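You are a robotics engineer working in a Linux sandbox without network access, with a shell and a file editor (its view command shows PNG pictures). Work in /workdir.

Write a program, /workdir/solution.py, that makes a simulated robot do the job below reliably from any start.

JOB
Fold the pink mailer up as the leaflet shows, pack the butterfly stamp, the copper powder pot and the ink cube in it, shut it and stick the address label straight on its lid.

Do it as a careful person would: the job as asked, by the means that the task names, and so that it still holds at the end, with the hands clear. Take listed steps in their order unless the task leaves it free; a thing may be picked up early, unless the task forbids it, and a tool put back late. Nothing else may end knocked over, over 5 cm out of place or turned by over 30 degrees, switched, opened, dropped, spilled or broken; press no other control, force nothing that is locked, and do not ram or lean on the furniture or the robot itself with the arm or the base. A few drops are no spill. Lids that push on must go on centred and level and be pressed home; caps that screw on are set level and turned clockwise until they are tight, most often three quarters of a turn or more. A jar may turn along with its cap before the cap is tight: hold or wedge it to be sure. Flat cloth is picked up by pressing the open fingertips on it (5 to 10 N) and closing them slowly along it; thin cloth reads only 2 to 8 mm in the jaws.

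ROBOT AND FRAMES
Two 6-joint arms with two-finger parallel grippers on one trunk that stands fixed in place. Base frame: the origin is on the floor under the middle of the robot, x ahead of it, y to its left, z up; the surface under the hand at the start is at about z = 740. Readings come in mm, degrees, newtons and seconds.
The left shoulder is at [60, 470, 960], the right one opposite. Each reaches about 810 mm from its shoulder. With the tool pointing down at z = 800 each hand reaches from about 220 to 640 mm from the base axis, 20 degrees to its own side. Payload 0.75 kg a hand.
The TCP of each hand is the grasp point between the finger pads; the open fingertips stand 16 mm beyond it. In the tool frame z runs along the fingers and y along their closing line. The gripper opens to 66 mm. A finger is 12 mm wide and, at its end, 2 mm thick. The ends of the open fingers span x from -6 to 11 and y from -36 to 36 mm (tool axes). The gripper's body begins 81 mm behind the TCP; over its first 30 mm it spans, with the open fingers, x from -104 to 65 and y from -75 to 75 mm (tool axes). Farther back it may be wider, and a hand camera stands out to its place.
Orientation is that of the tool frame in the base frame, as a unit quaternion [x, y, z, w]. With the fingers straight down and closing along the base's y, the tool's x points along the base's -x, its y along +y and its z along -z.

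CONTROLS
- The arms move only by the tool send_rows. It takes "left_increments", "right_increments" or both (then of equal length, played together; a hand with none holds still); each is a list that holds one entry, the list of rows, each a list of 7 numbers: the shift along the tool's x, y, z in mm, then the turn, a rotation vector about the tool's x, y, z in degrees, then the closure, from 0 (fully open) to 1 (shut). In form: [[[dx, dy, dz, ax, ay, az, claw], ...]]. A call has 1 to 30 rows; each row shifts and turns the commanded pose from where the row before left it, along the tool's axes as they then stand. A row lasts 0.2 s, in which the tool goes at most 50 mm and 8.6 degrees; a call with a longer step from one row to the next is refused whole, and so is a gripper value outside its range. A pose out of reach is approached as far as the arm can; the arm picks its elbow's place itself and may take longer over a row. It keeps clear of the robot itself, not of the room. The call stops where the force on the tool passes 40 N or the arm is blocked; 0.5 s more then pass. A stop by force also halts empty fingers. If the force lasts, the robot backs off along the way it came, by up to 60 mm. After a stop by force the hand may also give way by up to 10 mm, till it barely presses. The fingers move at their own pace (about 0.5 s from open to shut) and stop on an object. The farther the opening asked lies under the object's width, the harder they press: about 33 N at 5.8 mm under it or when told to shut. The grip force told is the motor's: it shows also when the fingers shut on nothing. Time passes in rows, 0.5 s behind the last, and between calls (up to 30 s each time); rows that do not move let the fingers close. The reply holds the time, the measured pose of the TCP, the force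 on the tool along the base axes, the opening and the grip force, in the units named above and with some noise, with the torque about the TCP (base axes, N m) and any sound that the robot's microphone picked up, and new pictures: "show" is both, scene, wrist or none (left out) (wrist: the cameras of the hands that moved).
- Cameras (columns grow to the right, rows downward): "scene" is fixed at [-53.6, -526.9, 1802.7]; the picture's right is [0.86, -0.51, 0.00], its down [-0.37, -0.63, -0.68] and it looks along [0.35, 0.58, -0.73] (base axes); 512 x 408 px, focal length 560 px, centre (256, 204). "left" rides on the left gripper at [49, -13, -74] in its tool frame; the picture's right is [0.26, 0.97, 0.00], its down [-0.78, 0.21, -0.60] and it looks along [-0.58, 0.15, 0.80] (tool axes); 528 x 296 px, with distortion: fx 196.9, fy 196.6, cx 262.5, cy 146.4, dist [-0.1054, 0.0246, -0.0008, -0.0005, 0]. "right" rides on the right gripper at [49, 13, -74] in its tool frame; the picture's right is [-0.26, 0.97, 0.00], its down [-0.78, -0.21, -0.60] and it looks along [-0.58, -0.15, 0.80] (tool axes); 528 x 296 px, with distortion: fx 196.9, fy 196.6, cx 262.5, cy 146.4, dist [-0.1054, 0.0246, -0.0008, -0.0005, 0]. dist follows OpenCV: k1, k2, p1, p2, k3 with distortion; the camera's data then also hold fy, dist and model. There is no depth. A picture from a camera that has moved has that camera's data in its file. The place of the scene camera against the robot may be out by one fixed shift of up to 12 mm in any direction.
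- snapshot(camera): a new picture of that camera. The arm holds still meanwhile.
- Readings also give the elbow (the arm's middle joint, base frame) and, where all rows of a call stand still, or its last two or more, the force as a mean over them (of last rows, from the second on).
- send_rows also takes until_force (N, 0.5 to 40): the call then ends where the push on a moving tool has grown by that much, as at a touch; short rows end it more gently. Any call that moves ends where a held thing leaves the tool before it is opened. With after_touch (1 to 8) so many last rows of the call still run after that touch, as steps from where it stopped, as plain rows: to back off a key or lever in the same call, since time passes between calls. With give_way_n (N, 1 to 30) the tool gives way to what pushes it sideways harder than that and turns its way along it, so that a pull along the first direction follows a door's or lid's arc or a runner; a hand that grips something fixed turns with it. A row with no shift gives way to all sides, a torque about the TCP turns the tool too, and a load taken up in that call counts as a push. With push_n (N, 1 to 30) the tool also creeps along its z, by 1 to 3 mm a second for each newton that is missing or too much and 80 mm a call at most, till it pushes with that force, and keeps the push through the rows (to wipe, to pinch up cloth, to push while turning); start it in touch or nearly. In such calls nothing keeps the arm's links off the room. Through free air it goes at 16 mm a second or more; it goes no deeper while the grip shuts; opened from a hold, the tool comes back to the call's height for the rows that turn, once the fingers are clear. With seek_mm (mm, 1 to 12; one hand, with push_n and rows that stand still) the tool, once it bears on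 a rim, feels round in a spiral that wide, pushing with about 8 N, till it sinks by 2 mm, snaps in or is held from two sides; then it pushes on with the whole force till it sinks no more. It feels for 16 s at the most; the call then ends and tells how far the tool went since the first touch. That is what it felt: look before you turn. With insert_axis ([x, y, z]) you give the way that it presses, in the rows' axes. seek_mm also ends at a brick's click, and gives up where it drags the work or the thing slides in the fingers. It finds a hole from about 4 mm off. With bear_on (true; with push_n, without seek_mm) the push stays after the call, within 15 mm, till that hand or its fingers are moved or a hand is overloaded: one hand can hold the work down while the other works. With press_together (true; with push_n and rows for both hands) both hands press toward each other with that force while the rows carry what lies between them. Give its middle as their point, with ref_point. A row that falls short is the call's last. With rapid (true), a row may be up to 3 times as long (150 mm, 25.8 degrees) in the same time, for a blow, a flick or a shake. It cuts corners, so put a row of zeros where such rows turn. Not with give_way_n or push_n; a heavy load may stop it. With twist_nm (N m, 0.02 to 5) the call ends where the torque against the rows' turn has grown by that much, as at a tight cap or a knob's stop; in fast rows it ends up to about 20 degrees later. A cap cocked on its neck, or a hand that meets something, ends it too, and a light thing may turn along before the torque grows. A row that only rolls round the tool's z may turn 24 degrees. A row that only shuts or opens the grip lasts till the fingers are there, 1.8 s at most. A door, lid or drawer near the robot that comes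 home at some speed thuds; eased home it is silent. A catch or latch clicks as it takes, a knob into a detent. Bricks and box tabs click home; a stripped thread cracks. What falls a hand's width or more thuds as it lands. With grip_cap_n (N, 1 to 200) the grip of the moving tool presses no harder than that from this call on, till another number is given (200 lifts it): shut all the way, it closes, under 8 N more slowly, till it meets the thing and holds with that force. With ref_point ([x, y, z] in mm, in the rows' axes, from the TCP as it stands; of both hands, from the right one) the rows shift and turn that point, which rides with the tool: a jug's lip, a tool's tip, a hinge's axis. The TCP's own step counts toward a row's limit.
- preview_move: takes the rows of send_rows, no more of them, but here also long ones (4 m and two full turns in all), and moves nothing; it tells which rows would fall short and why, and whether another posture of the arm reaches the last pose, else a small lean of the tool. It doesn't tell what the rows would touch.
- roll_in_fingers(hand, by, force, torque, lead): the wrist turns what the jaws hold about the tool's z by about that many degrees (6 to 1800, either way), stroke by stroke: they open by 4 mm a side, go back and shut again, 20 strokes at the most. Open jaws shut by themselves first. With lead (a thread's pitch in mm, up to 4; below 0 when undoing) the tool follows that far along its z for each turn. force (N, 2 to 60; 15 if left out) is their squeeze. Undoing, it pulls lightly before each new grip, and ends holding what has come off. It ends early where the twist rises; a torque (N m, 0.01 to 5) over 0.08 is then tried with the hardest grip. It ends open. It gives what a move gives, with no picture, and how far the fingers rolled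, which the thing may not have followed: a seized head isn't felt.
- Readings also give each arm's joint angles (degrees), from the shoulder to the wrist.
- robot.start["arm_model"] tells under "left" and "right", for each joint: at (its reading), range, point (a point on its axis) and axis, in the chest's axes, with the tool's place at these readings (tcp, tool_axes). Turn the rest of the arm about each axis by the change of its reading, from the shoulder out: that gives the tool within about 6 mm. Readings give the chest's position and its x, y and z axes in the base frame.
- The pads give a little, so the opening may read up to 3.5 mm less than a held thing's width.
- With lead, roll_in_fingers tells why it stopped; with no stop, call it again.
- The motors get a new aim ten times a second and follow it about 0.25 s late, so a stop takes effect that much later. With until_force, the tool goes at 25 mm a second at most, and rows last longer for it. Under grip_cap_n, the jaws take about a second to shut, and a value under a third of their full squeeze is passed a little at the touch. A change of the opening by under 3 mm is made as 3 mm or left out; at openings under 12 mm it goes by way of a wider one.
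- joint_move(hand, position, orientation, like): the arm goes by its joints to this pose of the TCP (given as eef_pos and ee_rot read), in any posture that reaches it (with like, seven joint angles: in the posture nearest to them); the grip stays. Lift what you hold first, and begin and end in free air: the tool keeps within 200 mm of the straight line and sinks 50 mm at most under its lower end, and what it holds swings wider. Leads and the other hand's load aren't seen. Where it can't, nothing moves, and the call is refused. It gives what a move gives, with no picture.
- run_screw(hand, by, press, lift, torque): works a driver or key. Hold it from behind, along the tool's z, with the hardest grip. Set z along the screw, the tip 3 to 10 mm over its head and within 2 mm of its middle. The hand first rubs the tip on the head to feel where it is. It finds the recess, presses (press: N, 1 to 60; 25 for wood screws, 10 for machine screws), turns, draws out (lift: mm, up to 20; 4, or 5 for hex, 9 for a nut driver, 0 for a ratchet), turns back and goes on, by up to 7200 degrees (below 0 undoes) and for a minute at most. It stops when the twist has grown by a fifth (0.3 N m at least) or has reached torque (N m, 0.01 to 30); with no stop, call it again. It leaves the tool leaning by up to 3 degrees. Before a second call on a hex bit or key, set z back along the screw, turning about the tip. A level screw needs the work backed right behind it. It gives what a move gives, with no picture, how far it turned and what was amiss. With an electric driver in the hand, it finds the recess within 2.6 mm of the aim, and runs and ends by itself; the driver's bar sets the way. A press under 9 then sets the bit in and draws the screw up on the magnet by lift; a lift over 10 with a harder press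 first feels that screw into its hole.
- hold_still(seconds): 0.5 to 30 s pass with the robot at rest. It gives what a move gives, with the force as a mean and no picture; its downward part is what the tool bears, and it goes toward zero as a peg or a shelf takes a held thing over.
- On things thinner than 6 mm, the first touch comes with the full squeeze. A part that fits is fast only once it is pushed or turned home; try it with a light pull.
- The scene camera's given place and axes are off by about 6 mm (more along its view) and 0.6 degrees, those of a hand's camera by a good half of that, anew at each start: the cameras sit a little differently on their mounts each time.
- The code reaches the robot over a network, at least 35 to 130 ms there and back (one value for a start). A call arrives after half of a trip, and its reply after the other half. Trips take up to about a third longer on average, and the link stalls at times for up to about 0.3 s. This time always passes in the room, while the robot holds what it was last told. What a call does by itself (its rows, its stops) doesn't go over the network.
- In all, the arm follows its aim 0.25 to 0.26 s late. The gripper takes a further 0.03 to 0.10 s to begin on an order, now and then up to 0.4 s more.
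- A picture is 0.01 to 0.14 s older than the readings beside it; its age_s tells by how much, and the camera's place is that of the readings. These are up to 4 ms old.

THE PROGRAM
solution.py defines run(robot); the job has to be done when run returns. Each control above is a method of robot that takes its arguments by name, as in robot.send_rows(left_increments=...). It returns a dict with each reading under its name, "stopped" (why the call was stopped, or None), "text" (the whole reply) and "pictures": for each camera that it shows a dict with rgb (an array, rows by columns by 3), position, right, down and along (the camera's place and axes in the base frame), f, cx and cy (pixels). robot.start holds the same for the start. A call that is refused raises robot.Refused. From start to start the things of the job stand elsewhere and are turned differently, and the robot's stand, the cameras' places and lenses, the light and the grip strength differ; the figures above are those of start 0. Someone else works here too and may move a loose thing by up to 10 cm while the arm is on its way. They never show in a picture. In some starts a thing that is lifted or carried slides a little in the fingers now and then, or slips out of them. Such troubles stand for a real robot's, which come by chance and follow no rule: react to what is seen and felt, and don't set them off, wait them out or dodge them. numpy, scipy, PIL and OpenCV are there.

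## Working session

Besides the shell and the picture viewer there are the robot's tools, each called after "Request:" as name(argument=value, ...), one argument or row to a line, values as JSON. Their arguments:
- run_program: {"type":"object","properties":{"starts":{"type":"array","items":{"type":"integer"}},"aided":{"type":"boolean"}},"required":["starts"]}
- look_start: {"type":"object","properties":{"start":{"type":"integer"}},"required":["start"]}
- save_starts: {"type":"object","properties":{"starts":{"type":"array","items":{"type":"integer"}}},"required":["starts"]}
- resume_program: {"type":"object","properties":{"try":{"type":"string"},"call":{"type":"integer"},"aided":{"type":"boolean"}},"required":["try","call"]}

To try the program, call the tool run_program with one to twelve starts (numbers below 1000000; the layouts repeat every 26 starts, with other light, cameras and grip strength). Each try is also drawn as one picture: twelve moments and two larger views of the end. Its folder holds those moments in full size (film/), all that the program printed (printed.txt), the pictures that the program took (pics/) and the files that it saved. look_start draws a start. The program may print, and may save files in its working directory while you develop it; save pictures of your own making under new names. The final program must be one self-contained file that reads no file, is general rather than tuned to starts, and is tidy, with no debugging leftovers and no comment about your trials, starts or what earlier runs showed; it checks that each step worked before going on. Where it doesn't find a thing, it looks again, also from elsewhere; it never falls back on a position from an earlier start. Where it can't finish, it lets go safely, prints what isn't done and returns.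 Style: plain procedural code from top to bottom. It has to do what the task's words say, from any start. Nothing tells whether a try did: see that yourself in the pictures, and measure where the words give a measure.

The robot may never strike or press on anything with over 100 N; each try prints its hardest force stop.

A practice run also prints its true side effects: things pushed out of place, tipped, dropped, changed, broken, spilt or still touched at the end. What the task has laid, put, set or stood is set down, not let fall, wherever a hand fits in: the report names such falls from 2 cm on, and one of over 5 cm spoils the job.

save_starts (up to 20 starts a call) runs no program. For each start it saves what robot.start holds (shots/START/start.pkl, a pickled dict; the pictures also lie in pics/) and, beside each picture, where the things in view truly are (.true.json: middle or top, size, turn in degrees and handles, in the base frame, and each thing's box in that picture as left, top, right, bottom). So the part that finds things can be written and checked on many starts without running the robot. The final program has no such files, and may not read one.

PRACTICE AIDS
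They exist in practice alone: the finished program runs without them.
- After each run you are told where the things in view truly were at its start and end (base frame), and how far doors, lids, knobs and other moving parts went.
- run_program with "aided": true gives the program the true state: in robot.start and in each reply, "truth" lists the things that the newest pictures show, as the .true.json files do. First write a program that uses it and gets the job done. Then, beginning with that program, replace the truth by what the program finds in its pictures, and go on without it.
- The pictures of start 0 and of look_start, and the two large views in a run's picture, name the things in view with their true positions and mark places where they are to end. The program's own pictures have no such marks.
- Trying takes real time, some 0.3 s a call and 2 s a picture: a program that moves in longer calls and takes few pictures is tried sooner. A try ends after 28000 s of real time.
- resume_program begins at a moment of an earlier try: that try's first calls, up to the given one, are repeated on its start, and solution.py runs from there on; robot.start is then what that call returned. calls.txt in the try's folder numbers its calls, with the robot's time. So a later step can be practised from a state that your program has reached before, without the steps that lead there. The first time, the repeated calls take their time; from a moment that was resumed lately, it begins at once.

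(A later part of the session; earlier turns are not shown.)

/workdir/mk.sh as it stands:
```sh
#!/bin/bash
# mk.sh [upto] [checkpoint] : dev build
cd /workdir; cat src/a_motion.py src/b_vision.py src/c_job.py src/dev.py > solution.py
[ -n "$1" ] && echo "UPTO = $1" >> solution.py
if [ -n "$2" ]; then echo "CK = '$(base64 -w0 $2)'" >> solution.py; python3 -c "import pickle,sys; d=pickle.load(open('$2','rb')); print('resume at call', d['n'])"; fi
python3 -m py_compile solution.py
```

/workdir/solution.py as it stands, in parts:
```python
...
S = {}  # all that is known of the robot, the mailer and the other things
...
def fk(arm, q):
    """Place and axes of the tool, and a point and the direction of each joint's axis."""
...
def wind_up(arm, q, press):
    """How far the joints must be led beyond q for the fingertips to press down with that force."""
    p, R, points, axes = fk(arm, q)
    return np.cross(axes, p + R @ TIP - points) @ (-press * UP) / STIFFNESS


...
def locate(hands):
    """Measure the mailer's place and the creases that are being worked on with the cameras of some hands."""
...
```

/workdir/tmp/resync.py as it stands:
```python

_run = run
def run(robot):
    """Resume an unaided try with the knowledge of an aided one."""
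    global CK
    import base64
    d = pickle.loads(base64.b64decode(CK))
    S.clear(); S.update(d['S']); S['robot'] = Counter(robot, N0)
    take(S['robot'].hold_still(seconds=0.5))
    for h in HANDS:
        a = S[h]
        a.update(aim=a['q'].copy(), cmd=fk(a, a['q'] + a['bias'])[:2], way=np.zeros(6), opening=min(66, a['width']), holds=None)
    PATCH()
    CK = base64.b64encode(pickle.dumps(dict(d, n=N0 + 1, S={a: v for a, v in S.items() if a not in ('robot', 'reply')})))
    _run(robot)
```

```bash
cd /workdir && sed -n 420,900p src/c_job.py
```

```text
    for h in HANDS:
        park(h)
    pics, middle = [], at(0, 60)
    for h in HANDS:
        d = middle - S[h]['point'][1]
        azimuth = np.degrees(np.arctan2(d[1], d[0]))
        for back, height, swing, tilt, roll in ((120, 130, -10, 20, 45), (60, 150, 0, 15, 0), (110, 100, 15, 35, -60),
                                                (40, 120, 0, 30, -130), (20, 130, -5, 35, 60), (60, 130, 0, 25, 110)):
            for k in range(30):
                goal = key(middle - (back + 4 * k) * heading(azimuth) + height * UP,
                           hand_axes(azimuth + SIDE[h] * swing, tilt + k, SIDE[h] * roll), 66)
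                if np.linalg.norm(goal[0] - 216 * goal[1][:, 2] - S[h]['point'][1]) < 560:
                    break
            travel(h, goal)
            pics.append(view(h))
        park(h)
    if not calibrate(pics):
        return False
    x = card_points({}, S['place'])[:, 0]
    S.update(near=x.min(), far=max(x.max(), 560))  # the free depth of the table; the leaflet stands behind it
    return True


def others(name):
    """What the left hand has to keep clear of while it deals with a thing."""
    return [n for n in S['seen'] if n != name] + [TRAY] * bool(S['latched'])


def best_azimuth(name, foot, azimuths):
    """The azimuth from which the left hand best takes or sets down a thing at that place, and its merit."""
    d = foot - S['left']['point'][1]

    def merit(azimuth):
        aslant = wrap(azimuth - np.degrees(np.arctan2(d[1], d[0])))  # the wrist's roll ends where this is nought
        room = hand_room('left', item_key(name, foot, azimuth, 66), others(name), np.outer((0, 30, 60, 90), UP))
        return min(*room, abs(aslant) - 15, 10) - 0.02 * abs(aslant - 45)

    return max(((azimuth, merit(azimuth)) for azimuth in azimuths), key=lambda option: option[1])


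def cross(name, goal):
    """Bring the left hand to a key on its way to a thing or with it, as low as the tray and the other things allow."""
    h, arm = 'left', S['left']
    here, balls = key(*aimed(h)), hand_balls(h, arm['opening'])
    if S['carrying']:
        balls = np.vstack([balls, [4, 0, 10, 32]])

    def risk(height):
        ends = [in_reach(h, over(k, z))[:2] for k in (here, goal) for z in range(110, height, 20)]
        lifted = tips_at(arm, in_reach(h, over(here, height))[0], arm['aim'] + arm['zero'])
        way = route(h, lifted, in_reach(h, over(goal, height)))
        poses = [(p - R @ TIP, R) for p, R in ends] + [fk(arm, q)[:2] for q in way]
        room = (gap(np.array([p + balls[:, :3] @ R.T for p, R in poses]), others(name)) - balls[:, 3]).min(1)
        return np.sum(np.maximum(14 - room, 0) ** 2) + 0.5 * height

    descend(h, goal, min(range(50 if S['carrying'] else 90, 271, 20), key=risk))


def draw_away(name):
    """Slide a thing away from the tray under a fingertip."""
    h, (top, yaw) = 'left', S['seen'][name]
    R, goal = sideways(h, 40, 0, 0), top + [0, 60, 0]
    descend(h, key(top + 10 * UP, R, 0))
    glide(h, [key(top, R), key(top, R, 0, 5), key(goal, R, 0, 5), key(goal, R)], 3)
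    S['seen'][name] = goal, yaw


def in_tray(name):
    """Whether a thing was last seen inside the folded tray."""
    u, v, _ = local(S['seen'][name][0])
    return bool(S['latched']) and abs(u) < 66 and abs(v) < 40


def pick_up(name):
    """Take a thing from the table with the left hand and tell how it is turned against the hand's azimuth."""
    h, just_found = 'left', False
    for _ in range(5):
        top, yaw = S['seen'][name]
        azimuths = np.arange(-180, 180, 10) if name == POT else yaw + np.arange(4) * 90
        azimuth, merit = best_azimuth(name, np.r_[top[:2], TABLE], azimuths)
        if in_tray(name):
            break
        if merit < 0 and S['latched'] and gap(top, [TRAY]) < 95:
            draw_away(name)
            just_found = False
            continue
        cross(name, over(item_key(name, np.r_[top[:2], TABLE], azimuth, 66), 62))
        if not (spot(name, h) or just_found):
            just_found = search(name)
            if not just_found:
                break
        elif np.linalg.norm(S['seen'][name][0] - top) < 12:
            top, seen_yaw = S['seen'][name]
            azimuth += 0 if name == POT else (seen_yaw - azimuth + 45) % 90 - 45
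            goal = item_key(name, np.r_[top[:2], TABLE], azimuth, 66)
            settle(h, over(goal, 45))
            settle(h, goal)
            grip(h, 0, grip_cap_n=20)
            if not 28 < S[h]['width'] < 54:
                raise Failed('the %s is not in the fingers' % name)
            S['carrying'] = name, key(*goal[:2])
            return seen_yaw - azimuth
    raise Failed('the %s is not to be found on the table' % name)


def set_down(goal):
    """Lower the thing in the left hand until it stands, let go and lift the hand."""
    h, (p, R) = 'left', goal[:2]
    if S[h]['width'] < 28:
        raise Failed('the thing has slipped out of the fingers')
    settle(h, key(p + 32 * UP, R))
    glide(h, [key(p + 15 * UP, R)], 4)
    height = where(h)[0][2] - p[2]
    for z in (9, 3, -3, -9):
        glide(h, [key(p + z * UP, R)], 4)
        before, height = height, where(h)[0][2] - p[2]
        if height > z + 3 and before - height < 2.5:
            break
    if height > 19:
        raise Failed('something lies where the thing is to stand')
    glide(h, [key(p + max(z, height - 3) * UP, R)], 2)
    S['carrying'] = None
    grip(h, S[h]['width'] + 9, grip_cap_n=200)
    rise(h, 75)


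def working_area():
    """Balls (centres, radii) that the hands and the card will fill while the mailer is folded."""
    start = S['place'].copy()
    S['place'] = np.r_[at(0, 50)[:2] - [50, 0], -90]
    P, r = [card_points({}, start)], []
    for stage in STAGES:
        shift, room = best_place(stage)
        bare, most = best_place(stage, [LABEL])
        S['place'][:2] += (shift if room > min(most, 9) - 3 else bare)[:2]
        keys, fold = needs(stage)
        P.append(card_points(fold, S['place']))
        r += [balls_at(h, k) for h, k in keys]
    S['place'] = start
    P = np.vstack(P)
    return np.vstack([P] + [b[0] for b in r]), np.concatenate([np.zeros(len(P))] + [b[1] for b in r])


def clear_space():
    """Move the things that lie in the way of the folding farther off."""
    P, r = working_area()
    for name, item in ITEMS.items():
        if (gap(P, [name]) - r).min() > 6:
            continue
        tops = np.array([S['seen'][n][0] for n in ITEMS])
        spots = np.mgrid[S['near'] + 75:S['far'] + 30:10, 100:tops[:, 1].max() + 25:10].reshape(2, -1).T
        rest = tops[[n != name for n in ITEMS], :2]
        low = P[:, 2] - r < TABLE + 45
        leaflet = np.maximum(S['far'] + 20 - spots[:, 0], np.abs(spots[:, 1] - at(0, 70)[1]) - 280)
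        room = np.min([(np.linalg.norm(spots[:, None] - P[low, :2], axis=2) - r[low]).min(1) - 32,
                       np.linalg.norm(spots[:, None] - rest, axis=2).min(1) - 65, leaflet - 32], axis=0)
        distance = np.linalg.norm(spots - S['seen'][name][0][:2], axis=1)
        foot = np.r_[spots[np.argmax(np.minimum(room, 25) - 0.02 * distance)], TABLE]
        probe('to %s room %.0f' % (foot, room[np.argmax(np.minimum(room, 25) - 0.02 * distance)]))
        turned = pick_up(name)
        azimuth = best_azimuth(name, foot, np.arange(-180, 180, 10))[0]
        goal = item_key(name, foot, azimuth)
        cross(name, over(goal, 50))
        set_down(goal)
        S['seen'][name] = foot + item['size'] * UP, azimuth + turned
        if not spot(name, 'left'):
            return False
    return True


def footing(v, swing, reach):
    """The least of the hands' room and of the fingertips' distance from the edge, for a drag of the flat blank."""
    outline = np.float32(blank_outline())
    return min(min(hand_room(h, k, S['seen'])[0], cv2.pointPolygonTest(outline, local(k[0])[:2], True) - 12)
               for h, k in drag_keys(at(0, v)[:2], swing, reach).items())


def turn_blank():
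    """Slide the flat blank round under both hands' fingertips until its lid points away from the robot."""
    look()
    if in_place('left back ear', 5, 30):
        return True
    yaw = S['place'][2]
    whole = wrap(-90 - yaw)
    turn, first, v, reach = whole, -whole, 0, 118  # the fingers stand on the two sides
    if abs(whole) > 40 or footing(v, first, reach) < 3:  # or about the middle; the farther apart, the less they slip
        turn, v = np.clip(1.3 * whole, -50, 50), 50
        options = [(swing - turn / 2, reach) for reach in range(126, 71, -9) for swing in (0, -6, 6)]
        first, reach = max(options, key=lambda option: min(footing(v, *option), 3))
    probe('turn %.0f from %.0f v %d reach %d' % (turn, first, v, reach))
    middle = at(0, v)[:2]

    def turned(angle):
        return np.r_[middle - v * heading(yaw + angle + 90)[:2], yaw + angle]

    card = np.vstack([card_points({}, turned(a)) for a in np.linspace(0, turn, 2 + int(abs(turn) / 15))])
    keys = [item for a in (first, first + turn) for item in drag_keys(middle, a, reach).items()]
    free = best_shift(keys, card, S['seen'], middle)[0][:2]
    S['place'] = turned(turn) + np.r_[free, 0]
    final = np.zeros(2) if v else best_place('left back ear')[0][:2]
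    way = [(middle, first), (middle + free, first), (middle + free, first + 1.1 * turn + 2 * np.sign(turn)),
           (middle + free + final, first + turn)]
    for h, k in drag_keys(middle, first, reach, 12).items():
        descend(h, k)
    rows = [drag_keys(middle, first, reach, z, press)
            for z, press in ((9, 0), (6, 0), (CARD, 0), (CARD, 4), (CARD, 7), (CARD, 10))]
    for (p0, a0), (p1, a1) in zip(way, way[1:]):
        n = int(max(np.linalg.norm(p1 - p0) / 5, abs(a1 - a0) / 2.5)) + 1
        rows += [drag_keys(p0 + f * (p1 - p0), a0 + f * (a1 - a0), reach, CARD, 10) for f in np.arange(1, n + 1) / n]
    rows += [drag_keys(*way[-1], reach, z, press) for z, press in ((CARD, 5), (CARD, 0), (10, 0), (25, 0))]
    play({h: solve(h, [row[h] for row in rows]) for h in HANDS})
    S['place'] = turned(0.7 * turn if v else turn) + np.r_[free + final, 0]
    return False


# ---------------------------------------------------------------- folding the tray

def fold_back_ear(h):
    """Lift a back ear by the friction of a finger on its edge and fold it flat, so that it springs back to upright."""
    o, name = other(h), h + ' back ear'

    def ear(angle, radius, lead=0, tilt=8, width=66):
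        return key(side_arc(h, 84.8, 74, angle, radius) + lead, sideways(h, tilt), width, finger=1)

    pin(o, -SIDE[h] * 34, 42, sideways(o, 20), name)
    inward = heading(S['place'][2] + 90 + 90 * SIDE[h])
    descend(h, ear(0, 54.4, 8 * UP))
    if S['fold'][name] < 18:
        lead = give(h, 9 * inward) * [1, 1, 0.6]
        glide(h, [ear(0, 54.4, -2.5 * UP), ear(0, 48.4, -2 * UP), ear(0, 48.4, lead - 2 * UP)], 2)
        glide(h, [ear(a, 48.4, lead - 2 * UP) for a in range(5, 56, 5)], 3)
        glide(h, [ear(50, 62.4), ear(25, 60.4), ear(8, 56.4)])
    up = [ear(a, 48.4, 4 * inward - min(14, 48.4 * sin(a) - 6) * UP, 8, 66 - 36 * (a - 25) / 65)
          for a in np.linspace(25, 90, 9)]
    glide(h, up + [ear(a, 34, 2 * UP, 8 + 17 * (a - 90) / 90, 30) for a in np.linspace(105, 180, 8)], 6)
    glide(h, [ear(a, 34 + (180 - a) / 4, 0, 25, 30) for a in np.linspace(165, 90, 6)], 8)
    S['fold'][name] = 91
    look()
    return S['fold'][name] > 78


def fold_back_wall():
    """Break the back wall's crease by its standing ear: partly where the flat blank has room, then fully."""
    h, o = 'left', 'right'
    stage, angle, R = ('back', 64, sideways(o, 28, 6)) if S['fold']['back'] < 19 else ('front', 87, facing(o, 16))
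    pin(o, 55, -22, R, stage, 15)
    take_ear('low ear', 1)
    turn_ear(angle, 2, 5)
    turn_ear(angle / 2 - 2, 1)
    aside(h)
    S['fold']['back'] = angle / 2 - 5
    look()
    return S['fold']['back'] > 33


def start_front_wall():
    """Rock the base up by the back wall, get a finger under the front wall and give that its first fold."""
    h = 'right'
    aside('left')
    look()
    rest = S['fold']['back']
    take_ear('low ear', 4)
    aside(h)
    turn_ear(rest - 18, 4)
    S['fold'].update(back=rest, base=18)
    look()
    descend(h, under_key(-112, 45, 20, 56))
    glide(h, [under_key(-106, 10, 26), under_key(-78, 8, 34)], 8)
    let_go('left')
    pin('left', -10, 0, sideways('left', 33), force=20)
    keys = [key(front_arc(22, a, min(42, 28 + a / 5)) + 2 * UP, lean(105 + a / 4, 38 - a / 8, -90), 66 - a / 3,
                finger=1) for a in np.linspace(30, 102, 6)]
    glide(h, keys, 6)
    glide(h, [key(front_arc(22, a, r), keys[-1][1], 40, finger=1) for a, r in ((60, 46), (42, 56), (42, 70))], 8)
    S['fold']['front'] = 42
    look()
    return S['fold']['front'] > 28


def fold_front_wall():
    """Fold the front wall flat onto the base, so that it springs back to upright."""
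    h = 'right'
    R = sideways(h)
    pin('left', -10, 33, sideways('left', 30, 9), 'front', 20)
    descend(h, key(at(28, -108, 20), R, 0))
    glide(h, [key(front_arc(28, a, 54, -7) - 14 * UP, R) for a in (42, 55, 70, 85)]
          + [key(front_arc(28, a, 44, ahead) + 2 * UP, R, 0, press)
             for a, ahead, press in ((100, -4, 0), (113, 0, 0), (132, 10, 4))])
    for _ in range(10):  # the wall is stiff from here on: keep the finger near its edge
        _, v, z = local(where(h)[0]) - [0, -51.5, 0]
        angle = np.degrees(np.arctan2(z, -v))
        probe('%.0f r%.0f F%s' % (angle, np.hypot(v, z), (np.array(S['reply']['right_wrist_force']) @ Rz(S['place'][2])).round()))
        if angle > 147:
            break
        glide(h, [key(aimed(h)[0] + 0.8 * (front_arc(28, angle + 8, 43) - where(h)[0]), R, 0, 4)], 3)
    glide(h, [key(front_arc(28, a, 46 + (170 - a) / 4), R) for a in np.linspace(150, 90, 5)], 8)
    S['fold'].update({'front': 87, 'left front ear': -30, 'right front ear': -30})
    look()
    return angle > 140 and S['fold']['front'] > 70


def fold_front_ear(h):
    """Sweep a front ear round against the wall, which the other hand keeps leaning out a little."""
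    s, o, name = SIDE[h], other(h), h + ' front ear'
    pin(o, 0, -29, sideways(o, 28), name)
    glide(o, [key(aimed(o)[0], sideways(o, 28, 5), 0, S[o]['press'])], 3, 3)
    look()
    R = sweep_key(h, 0)[1]
    descend(h, key(at(s * 108, -106, 70), R, 0), 100)
    glide(h, [key(at(s * 108, -96, 16), R)], 15, free=True)
    glide(h, [sweep_key(h, a) for a in np.r_[-40:36:15, 50:163:16]])
    glide(h, [sweep_key(h, 135, 20), sweep_key(h, 110, 45), sweep_key(h, 90, 80)], 8)
    S['fold'][name] = 85
    look()
    return S['fold'][name] > 72


def square_up():
    """By the front wall, stand that upright and slide the mailer square to the place for its right side."""
    h = 'left'
    aside('right')
    aside(h)
    look()
    pinch(h, 'wall', front_key(S['fold']['front'] - S['fold']['base'], 36), 8, 75)
    glide(h, [front_key(a, 0, 9) for a in np.linspace(S['fold']['front'], 92, 4)], 3, 3)
    make_room(h, 'right side')
    glide(h, [key(aimed(h)[0], front_key(a)[1], 0, 11) for a in (95, 90)], 3, 2)
    S['fold'].update(front=88, base=0)
    aside(h)
    look()
    return S['fold']['front'] > 77 and in_place('right side', 4, 20)


def hold_for(h):
    """Have the other hand hold the mailer for the work on this one's side: by the finished side, or by the back ear."""
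    o = other(h)
    if h == 'left':
        if not S[o]['holds']:
            pinch(o, 'wall', wall_key(o, 36), 8, 75)
            make_room(o, 'left side')
        return look()
    for _ in range(3):
        if S['fold']['base'] > 12 or S['fold']['front'] < 83:
            square_up()
        if not S[o]['holds']:
            take_ear('high ear', 6)
        turn_ear(84, 11)
        look()
        slip = 84 - S['fold']['back']
        S['ear'].update(wall=S['ear']['wall'] - slip, slip=S['ear']['slip'] + slip)
        if S['ear']['slip'] < 10:
            return turn_ear(85, 11)  # leaning back a little, the lid lets the side pass
        aside(o)
        look()
    raise Failed('the back wall does not stand up')


def square_back_wall():
    """Stand the back wall where its ear is flush and the side's top fits in; the first finished side keeps it so."""
    if not S['latched']:
        turn_ear(88, 11)


def heel(h, angle):
    """Have the mailer tipped by an angle about its lower edge on the side of the hand that holds it."""
    (p, R), edge = aimed(h), at(SIDE[h] * 88, 0)
    Q = rotv(np.radians(SIDE[h] * (angle - S['heel'])) * heading(S['place'][2] + 90))
    S['heel'] = angle
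    glide(h, [key(edge + Q @ (p - edge), Q @ R, None, S[h]['press'])], 3, 2)


def side_creases(h):
    """The three creases of a side wall."""
    return [h + ' outer', h + ' top', h + ' inner']


def side_angles(h):
    """How far a side's outer wall stands up, and how far its inner wall is curled over."""
    outer, top, inner = [S['fold'][name] for name in side_creases(h)]
    return outer, top + inner


def rolled(h):
    """Whether a side stands, with its inner wall down in the tray."""
    return side_angles(h)[0] > 80 and side_angles(h)[1] > 150


def crease_side(h):
    """Get a finger under a side, stand its outer wall against the ears and break the crease on top of it."""
    def about_foot(angle, radius):
        u, z = 88.2 + radius * cos(angle), 1.4 + radius * sin(angle)
        return side_key(h, u, z, np.interp(angle, (45, 88), (30, 15)), 66, 1)

    def about_top(angle, radius, lead=0):
        u, z = 88.2 - radius * sin(angle) - lead * cos(angle), 54.4 + radius * cos(angle) - lead * sin(angle)
        return side_key(h, u, z, 15, np.interp(angle, (40, 70, 95), (66, 42, 10)), 1)

    hold_for(h)
    S['clicked'] = False
    heel(other(h), 6.5)
    descend(h, side_key(h, 208, 14, 30, 66, 1))
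    glide(h, [side_key(h, 187, 12, 30, 66, 1)])
    probe('heeled')
    heel(other(h), 0)
    glide(h, [about_foot(a, r) for a, r in ((15, 98), (30, 96), (45, 94), (60, 90), (75, 84), (88, 79))])
    probe('up')
    glide(h, [about_top(10, 25, 9), about_top(40, 25, 9), about_top(65, 25, 9), about_top(50, 25)], 4)
    probe('70')
    square_back_wall()
    glide(h, [about_top(62, 27, 9), about_top(76, 42, 9)], 4)
    probe('76')
    glide(h, [about_top(95, 45, 6), about_top(112, 46, 5)], 4)
    probe('118')
    glide(h, [about_top(90, 43), about_top(55, 42)]
          + [side_key(h, u, z, 15, 50, 1) for u, z in ((90, 92), (135, 90), (150, 120))], 8)
    S['fold'].update(zip(side_creases(h), (40, 48, 16)))
    look()
    return side_angles(h)[1] > 35


def press_side(h):
    """From a pinch on a rolled side, push its inner wall down, then press on its top."""
    grip(h, 0, grip_cap_n=10)
    p, R = where(h)
    for press in (10, 18):
        glide(h, [key(p, R, 0, press)], 3)
    glide(h, [key(where(h)[0], R, 0)], 3)
    u = local(where(h)[0])[0]
    grip(h, 33, grip_cap_n=200)
    rise(h, 75)
    probe('free')
    p, R = at(u - SIDE[h] * 1.5, -16, 57), facing(h)
    settle(h, key(p + 12 * UP, R, 5))
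    for press in (13, 22):
        glide(h, [key(p, R, 5, press)], 3)
    rise(h, 75)


def roll_side(h):
    """Stand an outer wall up, curl its inner wall over the ears and bring the tab to its slot."""
    hold_for(h)
    outer, curl = side_angles(h)
    if curl < 85:
        descend(h, side_key(h, 160, 60, 15, 14), 130)
        keys = [side_key(h, 88.2 + 76 * cos(a), 1.4 + 76 * sin(a), 15, min(a - 40, 50))
                for a in np.linspace(55, 108, 6)]
        glide(h, keys + [side_key(h, 57, 60, 15, 50)])
    else:  # the side is hooked over already: the trailing finger stands it up
        keys = [side_key(h, 90 + 54 * cos(a) - 9 * sin(tilt) + gap, 54 * sin(a) - 8 * cos(tilt), tilt, 66, 1)
                for a, tilt, gap in zip(np.linspace(outer, 90, 4), (10, 18, 26, 34), (8, 0, 0, -2))]
        descend(h, keys[0], 120)
        glide(h, keys[1:] + [side_key(h, 46, 62, 20, 50)], 4)
    probe('over')
    square_back_wall()
    glide(h, [side_key(h, 52, 58, 20, 36), side_key(h, 49, 45, 15, 37)], 3)
    probe('backed')
    glide(h, [side_key(h, 51, 27, 7, 37), side_key(h, 57, 14, 0, 34), side_key(h, 61, 11, 0, 30)], 3)
    probe('curl')
    for rock in (5, 9):  # leaning the hand lifts the inner wall, so that its tab can slide over the base
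        z = where(h, fingertip(aimed(h)[1], S[h]['width'], -1))[0][2] - TABLE
        glide(h, [side_key(h, u, z + tilt / 4, tilt, width)
                  for u, tilt, width in ((62, 0, 29), (71, 0.8 * rock, 17), (78, rock, 6), (80, 0, 0))], 2, 2)
        grip(h, 0)
        probe('pinch')
        if S[h]['width'] < 12:
            break
    if not 5 < S[h]['width'] < 13:
        raise Failed('the inner wall has not come round')
    press_side(h)
    S['fold'].update(dict.fromkeys(side_creases(h), 90))
    look()
    return rolled(h)


def lock(angles):
    """Note creases that can no longer move."""
    S['fold'].update(angles)
    S.update(latched=S['latched'] + list(angles), creases=[])


def latch_side(h):
```

```bash
cd /workdir && cat src/dev.py; cat tmp/log.py; cat tmp/seq.py; ls runs/100_start1040/pics | tail -60; ls runs/101_start1040 | head -40
```

```text
# ================================================================ development hooks
import pickle, sys, os, time
np.set_printoptions(precision=1, suppress=True, linewidth=200)
CK, UPTO, USE = None, None, set()
NAMES = {'front wall': 'front', 'back wall': 'back', 'tuck flap': 'tuck', 'lid': 'lid'}
for _h in HANDS:
    NAMES.update({_h + ' outer wall': _h + ' outer', _h + ' wall top': _h + ' top', _h + ' inner wall': _h + ' inner', _h + ' lid wing': _h + ' wing',
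                  _h + ' front ear': _h + ' front ear', _h + ' back ear': _h + ' back ear'})
def short(n):
    for a, b in {'left ': 'L', 'right ': 'R', 'front ear': 'fe', 'back ear': 'be', 'front': 'F', 'back': 'B', 'outer': 'out', 'inner': 'in', 'base': 'T'}.items():
        n = n.replace(a, b)
    return n
def note(*a):
    if 'MOCK' not in globals():
        with open('notes.txt', 'a') as f:
            print('%4d' % S['robot'].n, *a, file=f)
def dump(name, rec):
    if 'MOCK' not in globals():
        with open(name, 'ab') as f:
            pickle.dump(rec, f)
def local_tip(h, point=TIP):
    return ((where(h, point)[0] - at(0, 0, 0)) @ Rz(S['place'][2])).round(1)
def callers():
    f, names = sys._getframe(1), []
    while f:
        names.append('%s:%d' % (f.f_code.co_name, f.f_lineno) if f.f_back and f.f_back.f_code.co_name == 'counted' else f.f_code.co_name); f = f.f_back
    return '<'.join(n for n in names[:names.index('counted')] if n not in ('take', 'play', 'send', 'g', 'check', 'send_rows', '<dictcomp>')) if 'counted' in names else ''
class Counter:
    def __init__(s, robot, n=0):
        s.robot, s.n, s.start, s.Refused, s.truth = robot, n, robot.start, robot.Refused, {}
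    def __getattr__(s, k):
        f = getattr(s.robot, k)
        def g(*a, **kw):
            s.n += 1
            r = f(*a, **kw)
            if k == 'snapshot':
                s.truth = {t['name']: t for t in r.get('truth', [])}
            return r
        return g
_take = take
def take(reply):
    _take(reply)
    if 'cmd' in S['left'] and 'MOCK' not in globals():
        extra = [x for x in reply.get('text', '').split('\n') if not re.match(r'(left|right)[_ ]|t:|chest|truth|stops so far', x) and 'picture' not in x]
        if extra:
            note('TEXT', str(extra)[:200])
        rec = dict(n=S['robot'].n, t=reply['t'], by=callers())
        for h in HANDS:
            a = S[h]
            Y = Rz(S['place'][2]) if 'place' in S else np.eye(3)
            rec[h] = dict(q=a['q'].copy(), aim=a['aim'].copy(), press=a['press'], F=np.array(reply[h + '_wrist_force']) @ Y, w=a['width'],
                          off=(where(h)[0] - aimed(h)[0]) @ Y, tip=local_tip(h) if 'place' in S else where(h)[0])
        dump('log.pkl', rec)
    return reply
_view, PICS = view, []
def view(h):
    pic = _view(h)
    pic['truth'], pic['n'] = S['robot'].truth, S['robot'].n
    pic['others'] = {k: (S[k]['q'].copy(), S[k]['width']) for k in HANDS}
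    PICS.append(pic)
    return pic
def gauge(p, yaw):
    """Truth frame -> calibrated frame."""
    a, b = S.get('gauge', (np.zeros(3), np.zeros(3)))
    d = Rz(b[2] - a[2]) @ [p[0] - a[0], p[1] - a[1], 0]
    return np.array([b[0] + d[0], b[1] + d[1], p[2]]), yaw + b[2] - a[2]
def true_state(T):
    fold = {NAMES[n[12:]]: t['now'] for n, t in T.items() if n[12:] in NAMES and 'now' in t}
    for n in HANDS:
        e = T.get('pink mailer %s back ear' % n)
        if e and 'back' not in fold and abs(e['axis'][2]) > 0.5:
            fold['back'] = np.degrees(np.arctan2(abs(e['axis'][2]), np.sign(e['axis'][2]) * (np.array(e['axis']) @ heading(S['place'][2] + 90)))) + T.get('pink mailer', {}).get('tilt', 0)
    t = T.get('pink mailer')
    if t is None:
        return None, fold
    yaws = [t['yaw']]
    for n, k in (('right outer wall', 90), ('left outer wall', -90), ('front wall', 180), ('back wall', 0)):
        w = T.get('pink mailer ' + n)
        if w:
            a = np.degrees(np.arctan2(w['axis'][1], w['axis'][0])) + k
            yaws.append(t['yaw'] + (a - t['yaw'] + 90) % 180 - 90)
    yaw = np.mean(yaws)
    fold['base'] = t['tilt']
    p, yaw = gauge(np.array(t['centre']) - 51.5 * (1 - cos(t['tilt'])) * heading(yaw + 90), yaw)
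    return np.r_[p[:2], yaw], fold
def scene_truth():
    S['robot'].snapshot(camera='scene')
    return S['robot'].truth
def describe(place, fold):
    return '%s %s' % (np.round(place), ' '.join('%s=%.0f' % (short(n), a) for n, a in fold.items() if abs(a) > 1.5))
def packed_pic(pic):
    return dict({k: v for k, v in pic.items() if k not in ('rgb', 'rays')}, png=cv2.imencode('.png', pic['rgb'])[1])
def context():
    return dict(n=S['robot'].n, by=callers(), arms={h: {k: v for k, v in S[h].items()} for h in HANDS}, gauge=S.get('gauge'), place=np.copy(S.get('place')), fold=dict(S['fold']), seen=dict(S['seen']))
REAL = {k: globals().get(k) for k in ('locate', 'spot', 'match', 'find_blank', 'calibrate', 'confirmed')}
LAST = {}
def confirmed(views, x):
    LAST['hit'] = REAL['confirmed'](views, x)
    return LAST['hit']
def locate(hands):
    if 'MOCK' in globals():
        S['fold']['back'] = max(S['fold']['back'], 36 * (S['fold']['back'] > 31))
        return True
    PICS.clear()
    ctx, before = context(), S['place'].copy()
    ok = REAL['locate'](hands)
    pics = list(PICS)
    T = {}
    for p in pics:
        T.update(p['truth'])
    if T and any(n not in true_state(T)[1] for n in ['base'] + S['creases']):
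        T = dict(scene_truth(), **T)
    place, fold = true_state(T)
    dump('data.pkl', dict(ctx, kind='locate', creases=tuple(S['creases']), latched=list(S['latched']), pics=[packed_pic(p) for p in pics], T=T))
    err = (S['place'] - place) if place is not None else None
    note(describe(S['place'], fold or S['fold']), '| moved', (S['place'] - before).round(), 'err', err if err is None else np.r_[err[:2].round(), wrap(err[2])],
         *['%s~%.0f' % (short(n), S['fold'][n]) for n in S['creases'] if n not in fold or n in ('back', 'front') or abs(fold[n] - S['fold'][n]) > 5],
         '' if LAST['hit'] > 0.8 else 'HIT %.2f' % LAST['hit'], '|', callers().split('<')[-1])
    return ok
def probe(tag):
    if 'MOCK' in globals() or 'gauge' not in S:
        return
    T = scene_truth()
    place, fold = true_state(T)
    note('  probe %-7s' % tag, describe(place - S['place'] if place is not None else 0, fold), '|',
         *['%s off %s w%.1f' % (h[0], ((where(h)[0] - aimed(h)[0]) @ Rz(S['place'][2])).round(), S[h]['width']) for h in HANDS], 'CLICK' * S['clicked'])
def true_thing(T, name):
    t = T[name]
    return gauge(np.array(t['centre']) + [0, 0, t['size'][2] / 2], t['yaw'])
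def match(pic, name, middle, half):
    if 'MOCK' in globals():
        return (1 * (half > 20),) + S['seen'].get(name, true_thing(S['first'], name))
    out = REAL['match'](pic, name, middle, half)
    dump('data.pkl', dict(context(), kind='match', name=name, middle=middle, half=half, out=out, pics=[packed_pic(pic)], T=pic['truth']))
    text = ''
    if name in pic['truth']:
        top, yaw = true_thing(pic['truth'], name)
        text = 'err %s %.0f tilt %.0f' % ((out[1] - top).round(), 0 if name == POT else wrap(out[2] - yaw), pic['truth'][name]['tilt'])
    note('match', name.split()[-1], half, '%.2f' % out[0], out[1].round(), '%.0f' % out[2], text, 'in box', ((out[1] - at(0, 0)) @ Rz(S['place'][2])).round(), '%.1f' % wrap(out[2] - S['place'][2]))
    return out
def find_blank():
    T = {t['name']: t for t in S['robot'].start.get('truth', [])}
    S.pop('gauge', None)
    if 'MOCK' in globals():
        S['first'], S['place'] = T, true_state(T)[0]
        return True
    PICS.clear()
    ok = REAL['find_blank']()
    for p in PICS:
        T.update(p['truth'])
    dump('data.pkl', dict(context(), kind='overview', pics=[packed_pic(p) for p in PICS], T=T))
    S['first'] = T
    note('blank', S['place'], 'true', true_state(T)[0], 'hit %.2f' % LAST['hit'])
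    return ok
def calibrate(pics):
    if 'MOCK' in globals():
        return True
    T = pics[-1]['truth'] if 'pink mailer' in pics[-1]['truth'] else S['first']
    dump('data.pkl', dict(context(), kind='survey', pics=[packed_pic(p) for p in pics], T=T))
    true = true_state(T)[0]
    ok = REAL['calibrate'](pics)
    if true is not None:
        S['gauge'] = true, S['place'].copy()
    note('gauge', None if true is None else S['place'] - true, 'chi', S.get('chi'), ok)
    return ok
_attempt = attempt
def run(robot):
    first, t0 = 0, time.time()
    if CK:
        import base64
        d = pickle.loads(base64.b64decode(CK))
        S.clear(); S.update(packed=[], goals={n: i['goal'] for n, i in ITEMS.items()}); S.update(d['S']); [S[h].setdefault('gain', np.ones(3)) for h in HANDS]; first = d['k'] + 1
        S['robot'] = Counter(robot, d['n'])
    else:
        setup(Counter(robot))
    for k, (what, tries, S['creases'], act, *args) in list(enumerate(steps()))[first:]:
        count = [0]
        def counted(*a):
            count[0] += 1
            return act(*a)
        note('== %d %s' % (k, what))
        try:
            attempt(what, counted, *args, tries=tries)
        except Failed as e:
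            print('FAILED step %d %s at call %d: %s' % (k, e, S['robot'].n, describe(S.get('place', 0), S['fold'])))
            return
        if count[0] > 1 + (act in (turn_blank, fold_back_wall)):
            print('step %d (%s) took %d tries' % (k, what, count[0]))
        if 'MOCK' not in globals():
            keep = {a: v for a, v in S.items() if a not in ('robot', 'reply')}
            pickle.dump(dict(S=keep, k=k, n=S['robot'].n), open('ck_%02d.pkl' % k, 'wb'))
        if k == UPTO:
            break
    print('ended after step %d, call %d, %.0f s real' % (k, S['robot'].n, time.time() - t0))
import pickle,sys,glob,numpy as np
d=glob.glob(f'/workdir/runs/{sys.argv[1]}*')[0]
f=open(d+'/log.pkl','rb'); a,b=int(sys.argv[2]),int(sys.argv[3]); hs=sys.argv[4:] or ['left','right']
def s(v): return '%4.0f %4.0f %4.0f'%tuple(v)
while True:
    try: r=pickle.load(f)
    except EOFError: break
    if a<=r['n']<=b: print(r['n'],*['| %s %s off %s P%2.0f F %s w%2.0f'%(h[0],s(r[h]['tip']),s(r[h]['off']),r[h]['press'],s(r[h]['F']),r[h]['w']) for h in hs],'<'.join(r['by'].split('<')[-2:]))
import sys
L = [l.split() for l in open('runs/%s/calls.txt' % sys.argv[1])]
a = int(sys.argv[2]); b = int(sys.argv[3]) if len(sys.argv) > 3 else len(L)
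out = []
for p, l in zip(L[a - 2:b], L[a - 1:b]):
    d = float(l[1]) - float(p[1])
    out.append(('\n' if l[3] == 'snapshot' and p[3] != 'snapshot' else '') + ('%s:PIC' % l[0] if l[3] == 'snapshot' else '%.1f%s' % (d, 'H' * (l[3] == 'hold_still'))))
print(' '.join(out))
112_left.json
112_left.png
113_right.json
113_right.png
123_left.json
123_left.png
137_left.json
137_left.png
145_right.json
145_right.png
159_right.json
159_right.png
170_left.json
170_left.png
187_left.json
187_left.png
197_left.json
197_left.png
210_left.json
210_left.png
211_left.json
211_left.png
222_right.json
222_right.png
244_right.json
244_right.png
254_right.json
254_right.png
270_right.json
270_right.png
279_right.json
279_right.png
281_right.json
281_right.png
292_right.json
292_right.png
303_left.json
303_left.png
313_left.json
313_left.png
322_left.json
322_left.png
324_left.json
324_left.png
332_left.json
332_left.png
339_left.json
339_left.png
348_left.json
348_left.png
351_left.json
351_left.png
358_left.json
358_left.png
366_left.json
366_left.png
374_left.json
374_left.png
376_left.json
376_left.png
calls.txt
ck_00.pkl
ck_01.pkl
ck_02.pkl
ck_03.pkl
ck_04.pkl
ck_05.pkl
ck_06.pkl
ck_07.pkl
ck_08.pkl
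ck_09.pkl
ck_10.pkl
ck_11.pkl
ck_12.pkl
data.pkl
film
film.png
log.pkl
notes.txt
pics
printed.txt
solution.py
```

```bash
cd /workdir && ./mk.sh 12 runs/101_start1040/ck_10.pkl && cat tmp/resync.py >> solution.py && cat >> solution.py <<'EOF'
N0 = 249
def PATCH():
    S['left']['press'] = 18
    S['left']['cmd'] = fk(S['left'], S['left']['q'] + S['left']['bias'] + wind_up(S['left'], S['left']['q'], 18))[:2]
    locate(['right'])
    locate(['right'])
EOF
python3 -m py_compile solution.py; tail -30 runs/101_start1040/notes.txt | cut -c1-200; python3 tmp/log.py 101_start1040 292 325 right
```

```text
resume at call 260
 138 [328. 114. -91.] Rbe=92 Lbe=91 | moved [ 0. -2.  0.] err [ 1.  -1.   0.1] B~0  | fold_back_wall:1626
 148 TEXT ['stopped in row 1 (right hand): the force on the tool passed its limit at 40 N (the readings are from after the stop); the commanded pose is now the measured one']
 153 [328. 113. -90.] Rbe=92 B=27 Lbe=90 | moved [ 1. -2.  1.] err [1.  0.  0.2] B~30  | fold_back_wall:1632
 162 [383. 131. -91.] Rbe=92 B=24 Lbe=90 | moved [-7.  6. -1.] err [0.  0.  0.1] B~25  | fold_back_wall:1626
 178 [383. 130. -90.] Rbe=92 B=38 Lbe=89 | moved [-1. -0.  0.] err [ 1.  -0.  -0.1] B~38  | fold_back_wall:1632
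 178 == 8 lift the front wall
 179 [383. 130. -90.] Rbe=92 B=38 Lbe=89 | moved [ 0. -0. -0.] err [ 1.  -0.  -0.1] B~38 F~2  | start_front_wall:1640
 188 [384. 130. -90.] Lbe=90 Lout=3 B=36 T=17 | moved [ 2.  0. -0.] err [ 2.   0.  -0.4] B~36 F~-0  | start_front_wall:1646
 208 [390. 130. -88.] B=35 F=39 Lbe=90 Rbe=92 | moved [ 6. -0.  3.] err [1.  1.  0.2] B~34 F~40  | start_front_wall:1656
 208 == 9 fold the front wall
 217 [389. 131. -88.] B=35 Lbe=90 Rbe=92 F=39 | moved [-1.  0. -0.] err [0.  1.  0.1] B~35 F~39 Rfe~1  | fold_front_wall:1664
 221   probe 127 r40 F[ 13. -17.   9.] [-0. -1. -0.] F=138 B=35 Lbe=90 Rfe=-7 Rbe=92 Lfe=-7 | l off [2. 1. 3.] w0.0 r off [ -7. -16.  -3.] w0.0 
 223   probe 129 r40 F[-10.  -0.   1.] [-0. -1. -0.] B=35 F=140 Lbe=90 Rfe=-12 Rbe=92 Lfe=-12 | l off [2. 1. 3.] w0.0 r off [ -8. -20.  -3.] w0.0 
 225   probe 133 r41 F[ 14. -20.   9.] [-0. -1. -0.] B=35 F=144 Lbe=90 Rfe=-19 Rbe=92 Lfe=-19 | l off [2. 1. 3.] w0.0 r off [-10. -22.  -2.] w0.0 
 227   probe 135 r41 F[  9. -19.  10.] [-0. -1. -0.] B=35 F=146 Lbe=90 Rfe=-25 Rbe=92 Lfe=-25 | l off [2. 2. 3.] w0.0 r off [-13. -25.  -1.] w0.0 
 229   probe 138 r41 F[ 13. -22.  11.] [-0. -1. -0.] B=35 F=148 Lbe=90 Rfe=-33 Rbe=92 Lfe=-33 | l off [2. 2. 3.] w0.0 r off [-15. -28.  -0.] w0.0 
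 231   probe 142 r40 F[  9. -20.  10.] [-0. -0. -0.] B=35 F=153 Rfe=-50 Lbe=90 Rbe=92 Lfe=-50 | l off [2. 2. 3.] w0.0 r off [-17. -31.  -0.] w0.0 
 233   probe 151 r46 F[ 11. -20.  11.] [-0. -0. -0.] B=35 F=160 Rfe=-73 Lbe=90 Rbe=92 Lfe=-73 | l off [2. 2. 3.] w0.0 r off [-15. -26.   0.] w0.0 
 238 [389. 130. -88.] B=35 Lbe=90 F=91 Rbe=92 Lfe=-36 | moved [-0. -0.  0.] err [ 0.  -0.   0.2] B~35 F~86 Lfe~-30 Rfe~-30  | fold_front_wall:1678
 238 == 10 fold the right front ear
 247 [389. 132. -88.] F=88 B=35 Lfe=-36 Lbe=90 Rfe=-36 Rbe=92 | moved [-1. -3. -0.] err [0.  0.  0.1] B~35 F~86 Rfe~-29  | fold_front_ear:1685
 249 [389. 132. -88.] F=84 B=35 Lfe=-36 Lbe=90 Rfe=-36 Rbe=92 | moved [-0.  0. -0.] err [0.  0.  0.1] B~35 F~86  | fold_front_ear:1687
 260 [388. 132. -88.] F=82 Rfe=88 B=35 Lfe=-36 Lbe=90 Rbe=92 | moved [-1.  1.  0.] err [-0.   1.   0.2] B~35 F~87  | fold_front_ear:1694
 260 == 11 fold the left front ear
 270 [385. 117. -87.] F=82 Rfe=88 B=35 Rbe=92 Lfe=-36 Lbe=90 | moved [-0.  2.  1.] err [ 1.  -0.   0.1] B~35 F~81  | fold_front_ear:1685
 272 [384. 116. -87.] F=82 Rfe=88 B=35 Rbe=92 Lfe=-36 Lbe=90 | moved [-0. -1.  0.] err [ 0.  -0.   0.2] B~35 F~81  | fold_front_ear:1687
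 282 [382. 116. -88.] F=75 Rfe=88 Lfe=90 B=35 Rbe=92 Lbe=90 | moved [-2. -0. -1.] err [-1.   0.  -0.4] B~35 F~78  | fold_front_ear:1694
 282 == 12 set the mailer square
 286 [384. 117. -87.] Lfe=90 Rfe=88 Lbe=90 F=75 B=35 | moved [2. 1. 0.] err [ 0.  0. -0.] B~35 F~75  | square_up:1703
 303 [401. 136. -91.] Lfe=90 Rfe=88 Lbe=90 F=90 B=35 | moved [ 1. -4. -1.] err [ 0.   0.  -0.1] B~35 F~88  | square_up:1710
292 | r  149  -90  204 off    1   -1    2 P 0 F   -4    3   -1 w66 pinch<square_up:1704
293 | r  149  -90  204 off    1   -1    2 P 0 F   -5    3   -2 w66 pinch<square_up:1704
294 | r  149  -90  204 off    1   -1    2 P 0 F   -5    3   -1 w66 glide<square_up:1705
295 | r  153  -82  204 off    1   -1    3 P 0 F   -5    3   -1 w66 make_room<square_up:1706
296 | r  177  -98  205 off    1   -1    3 P 0 F   -4    3   -1 w66 glide<square_up:1707
297 | r  177  -98  205 off    1   -1    3 P 0 F   -4    3   -1 w66 aside<square_up:1709
298 | r  176  -98  205 off    1   -1    3 P 0 F   -6    3   -2 w66 aside<square_up:1709
299 | r  177  -98  205 off    1   -1    4 P 0 F   -5    3   -1 w66 aside<square_up:1709
300 | r  177  -98  206 off    1   -1    4 P 0 F   -4    3   -0 w66 aside<square_up:1709
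301 | r  177  -98  206 off    1   -1    4 P 0 F   -5    2   -1 w66 aside<square_up:1709
```

Request:
resume_program(
  try="100_start1040",
  call=249,
  aided=true,
)

```text
start 1040: the program ran to its end; ended at 696 s after 81 calls; force stops 0; side effects: kit box is still touched; picture: runs/102_start1040/film.png
truly, at the start (base frame, mm): pink mailer middle [328.0, 163.0, 741.0], turned -86.0 degrees; butterfly stamp middle [546.0, 392.0, 752.0], turned 32.0 degrees; pink mailer inside top [332.0, 163.0, 743.0], turned -86.0 degrees; copper powder pot middle [277.0, 418.0, 758.0], turned -10.0 degrees; ink cube middle [353.0, 412.0, 750.0], turned 131.0 degrees; address label middle [466.0, -140.0, 815.0], turned -53.0 degrees; pink mailer right front ear middle [259.0, 51.0, 741.0], turned to -0.0 degrees (shut 90.0, open 0.0); pink mailer right outer wall middle [336.0, 48.0, 741.0], turned to -0.0 degrees (shut 90.0, open 0.0); pink mailer right wall top middle [338.0, 18.0, 741.0], turned to -0.0 degrees (shut 90.0, open 0.0); pink mailer right inner wall middle [340.0, -11.0, 741.0], turned to -0.0 degrees (shut 90.0, open 0.0); pink mailer front wall middle [251.0, 157.0, 741.0], turned to 0.0 degrees (shut 90.0, open 0.0); pink mailer right back ear middle [412.0, 61.0, 741.0], turned to 0.0 degrees (shut 90.0, open 0.0); pink mailer left inner wall middle [316.0, 336.0, 741.0], turned to -0.0 degrees (shut 90.0, open 0.0); pink mailer left wall top middle [318.0, 307.0, 741.0], turned to -0.0 degrees (shut 90.0, open 0.0); pink mailer left outer wall middle [320.0, 278.0, 741.0], turned to -0.0 degrees (shut 90.0, open 0.0); pink mailer back wall middle [406.0, 168.0, 741.0], turned to -0.0 degrees (shut 90.0, open 0.0)
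truly, at the end (base frame, mm): pink mailer middle [383.0, 118.0, 741.0], turned -83.0 degrees; butterfly stamp middle [546.0, 392.0, 752.0], turned 32.0 degrees; pink mailer inside top [387.0, 118.0, 743.0], turned -83.0 degrees; copper powder pot middle [277.0, 418.0, 758.0], turned -10.0 degrees; ink cube middle [353.0, 412.0, 750.0], turned 131.0 degrees; address label middle [466.0, -140.0, 815.0], turned -53.0 degrees; pink mailer front wall middle [327.0, 111.0, 767.0], turned to 78.7 degrees (shut 90.0, open 0.0); pink mailer right front ear middle [360.0, 29.0, 771.0], turned to 89.6 degrees (shut 90.0, open 0.0); pink mailer back wall middle [456.0, 127.0, 757.0], turned to 34.2 degrees (shut 90.0, open 0.0); pink mailer right outer wall middle [398.0, 4.0, 742.0], turned to 0.1 degrees (shut 90.0, open 0.0); pink mailer right back ear middle [453.0, 41.0, 774.0], turned to 90.8 degrees (shut 90.0, open 0.0); pink mailer left front ear middle [303.0, 212.0, 764.0], turned to -33.3 degrees (shut 90.0, open 0.0); pink mailer left back ear middle [432.0, 209.0, 774.0], turned to 90.5 degrees (shut 90.0, open 0.0); pink mailer left outer wall middle [369.0, 232.0, 742.0], turned to 0.2 degrees (shut 90.0, open 0.0); pink mailer right inner wall middle [405.0, -55.0, 742.0], turned to 0.1 degrees (shut 90.0, open 0.0); pink mailer left wall top middle [365.0, 262.0, 742.0], turned to 0.2 degrees (shut 90.0, open 0.0)
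truly, parts that move: pink mailer right front ear turns from 90 (shut) to 0 (open) degrees: -0 at the start, -66.9 to 172 on the way, 89.6 at the end; pink mailer right outer wall turns from 90 (shut) to 0 (open) degrees: -0 at the start, -0 to 0.5 on the way, 0.1 at the end; pink mailer right wall top turns from 90 (shut) to 0 (open) degrees: -0 at the start, -0 to 0.1 on the way, 0.1 at the end; pink mailer right inner wall turns from 90 (shut) to 0 (open) degrees: -0 at the start, -0 to 0.1 on the way, 0.1 at the end; pink mailer front wall turns from 90 (shut) to 0 (open) degrees: 0 at the start, 0 to 158.3 on the way, 78.7 at the end; pink mailer right back ear turns from 90 (shut) to 0 (open) degrees: 0 at the start, 0 to 172 on the way, 90.8 at the end; pink mailer left inner wall turns from 90 (shut) to 0 (open) degrees: -0 at the start, -0 to -0 on the way, -0 at the end; pink mailer left wall top turns from 90 (shut) to 0 (open) degrees: -0 at the start, -0 to 0.3 on the way, 0.2 at the end
Trouble while trying to fold the left front ear: the mailer does not follow the fingers
Trouble while trying to fold the left front ear: the mailer does not follow the fingers
Trouble while trying to fold the left front ear: the mailer does not follow the fingers
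FAILED step 11 could not fold the left front ear at call 328: [385. 120. -83.] F=79 B=35 Lfe=-32 Lbe=91 Rfe=85 Rbe=91
```

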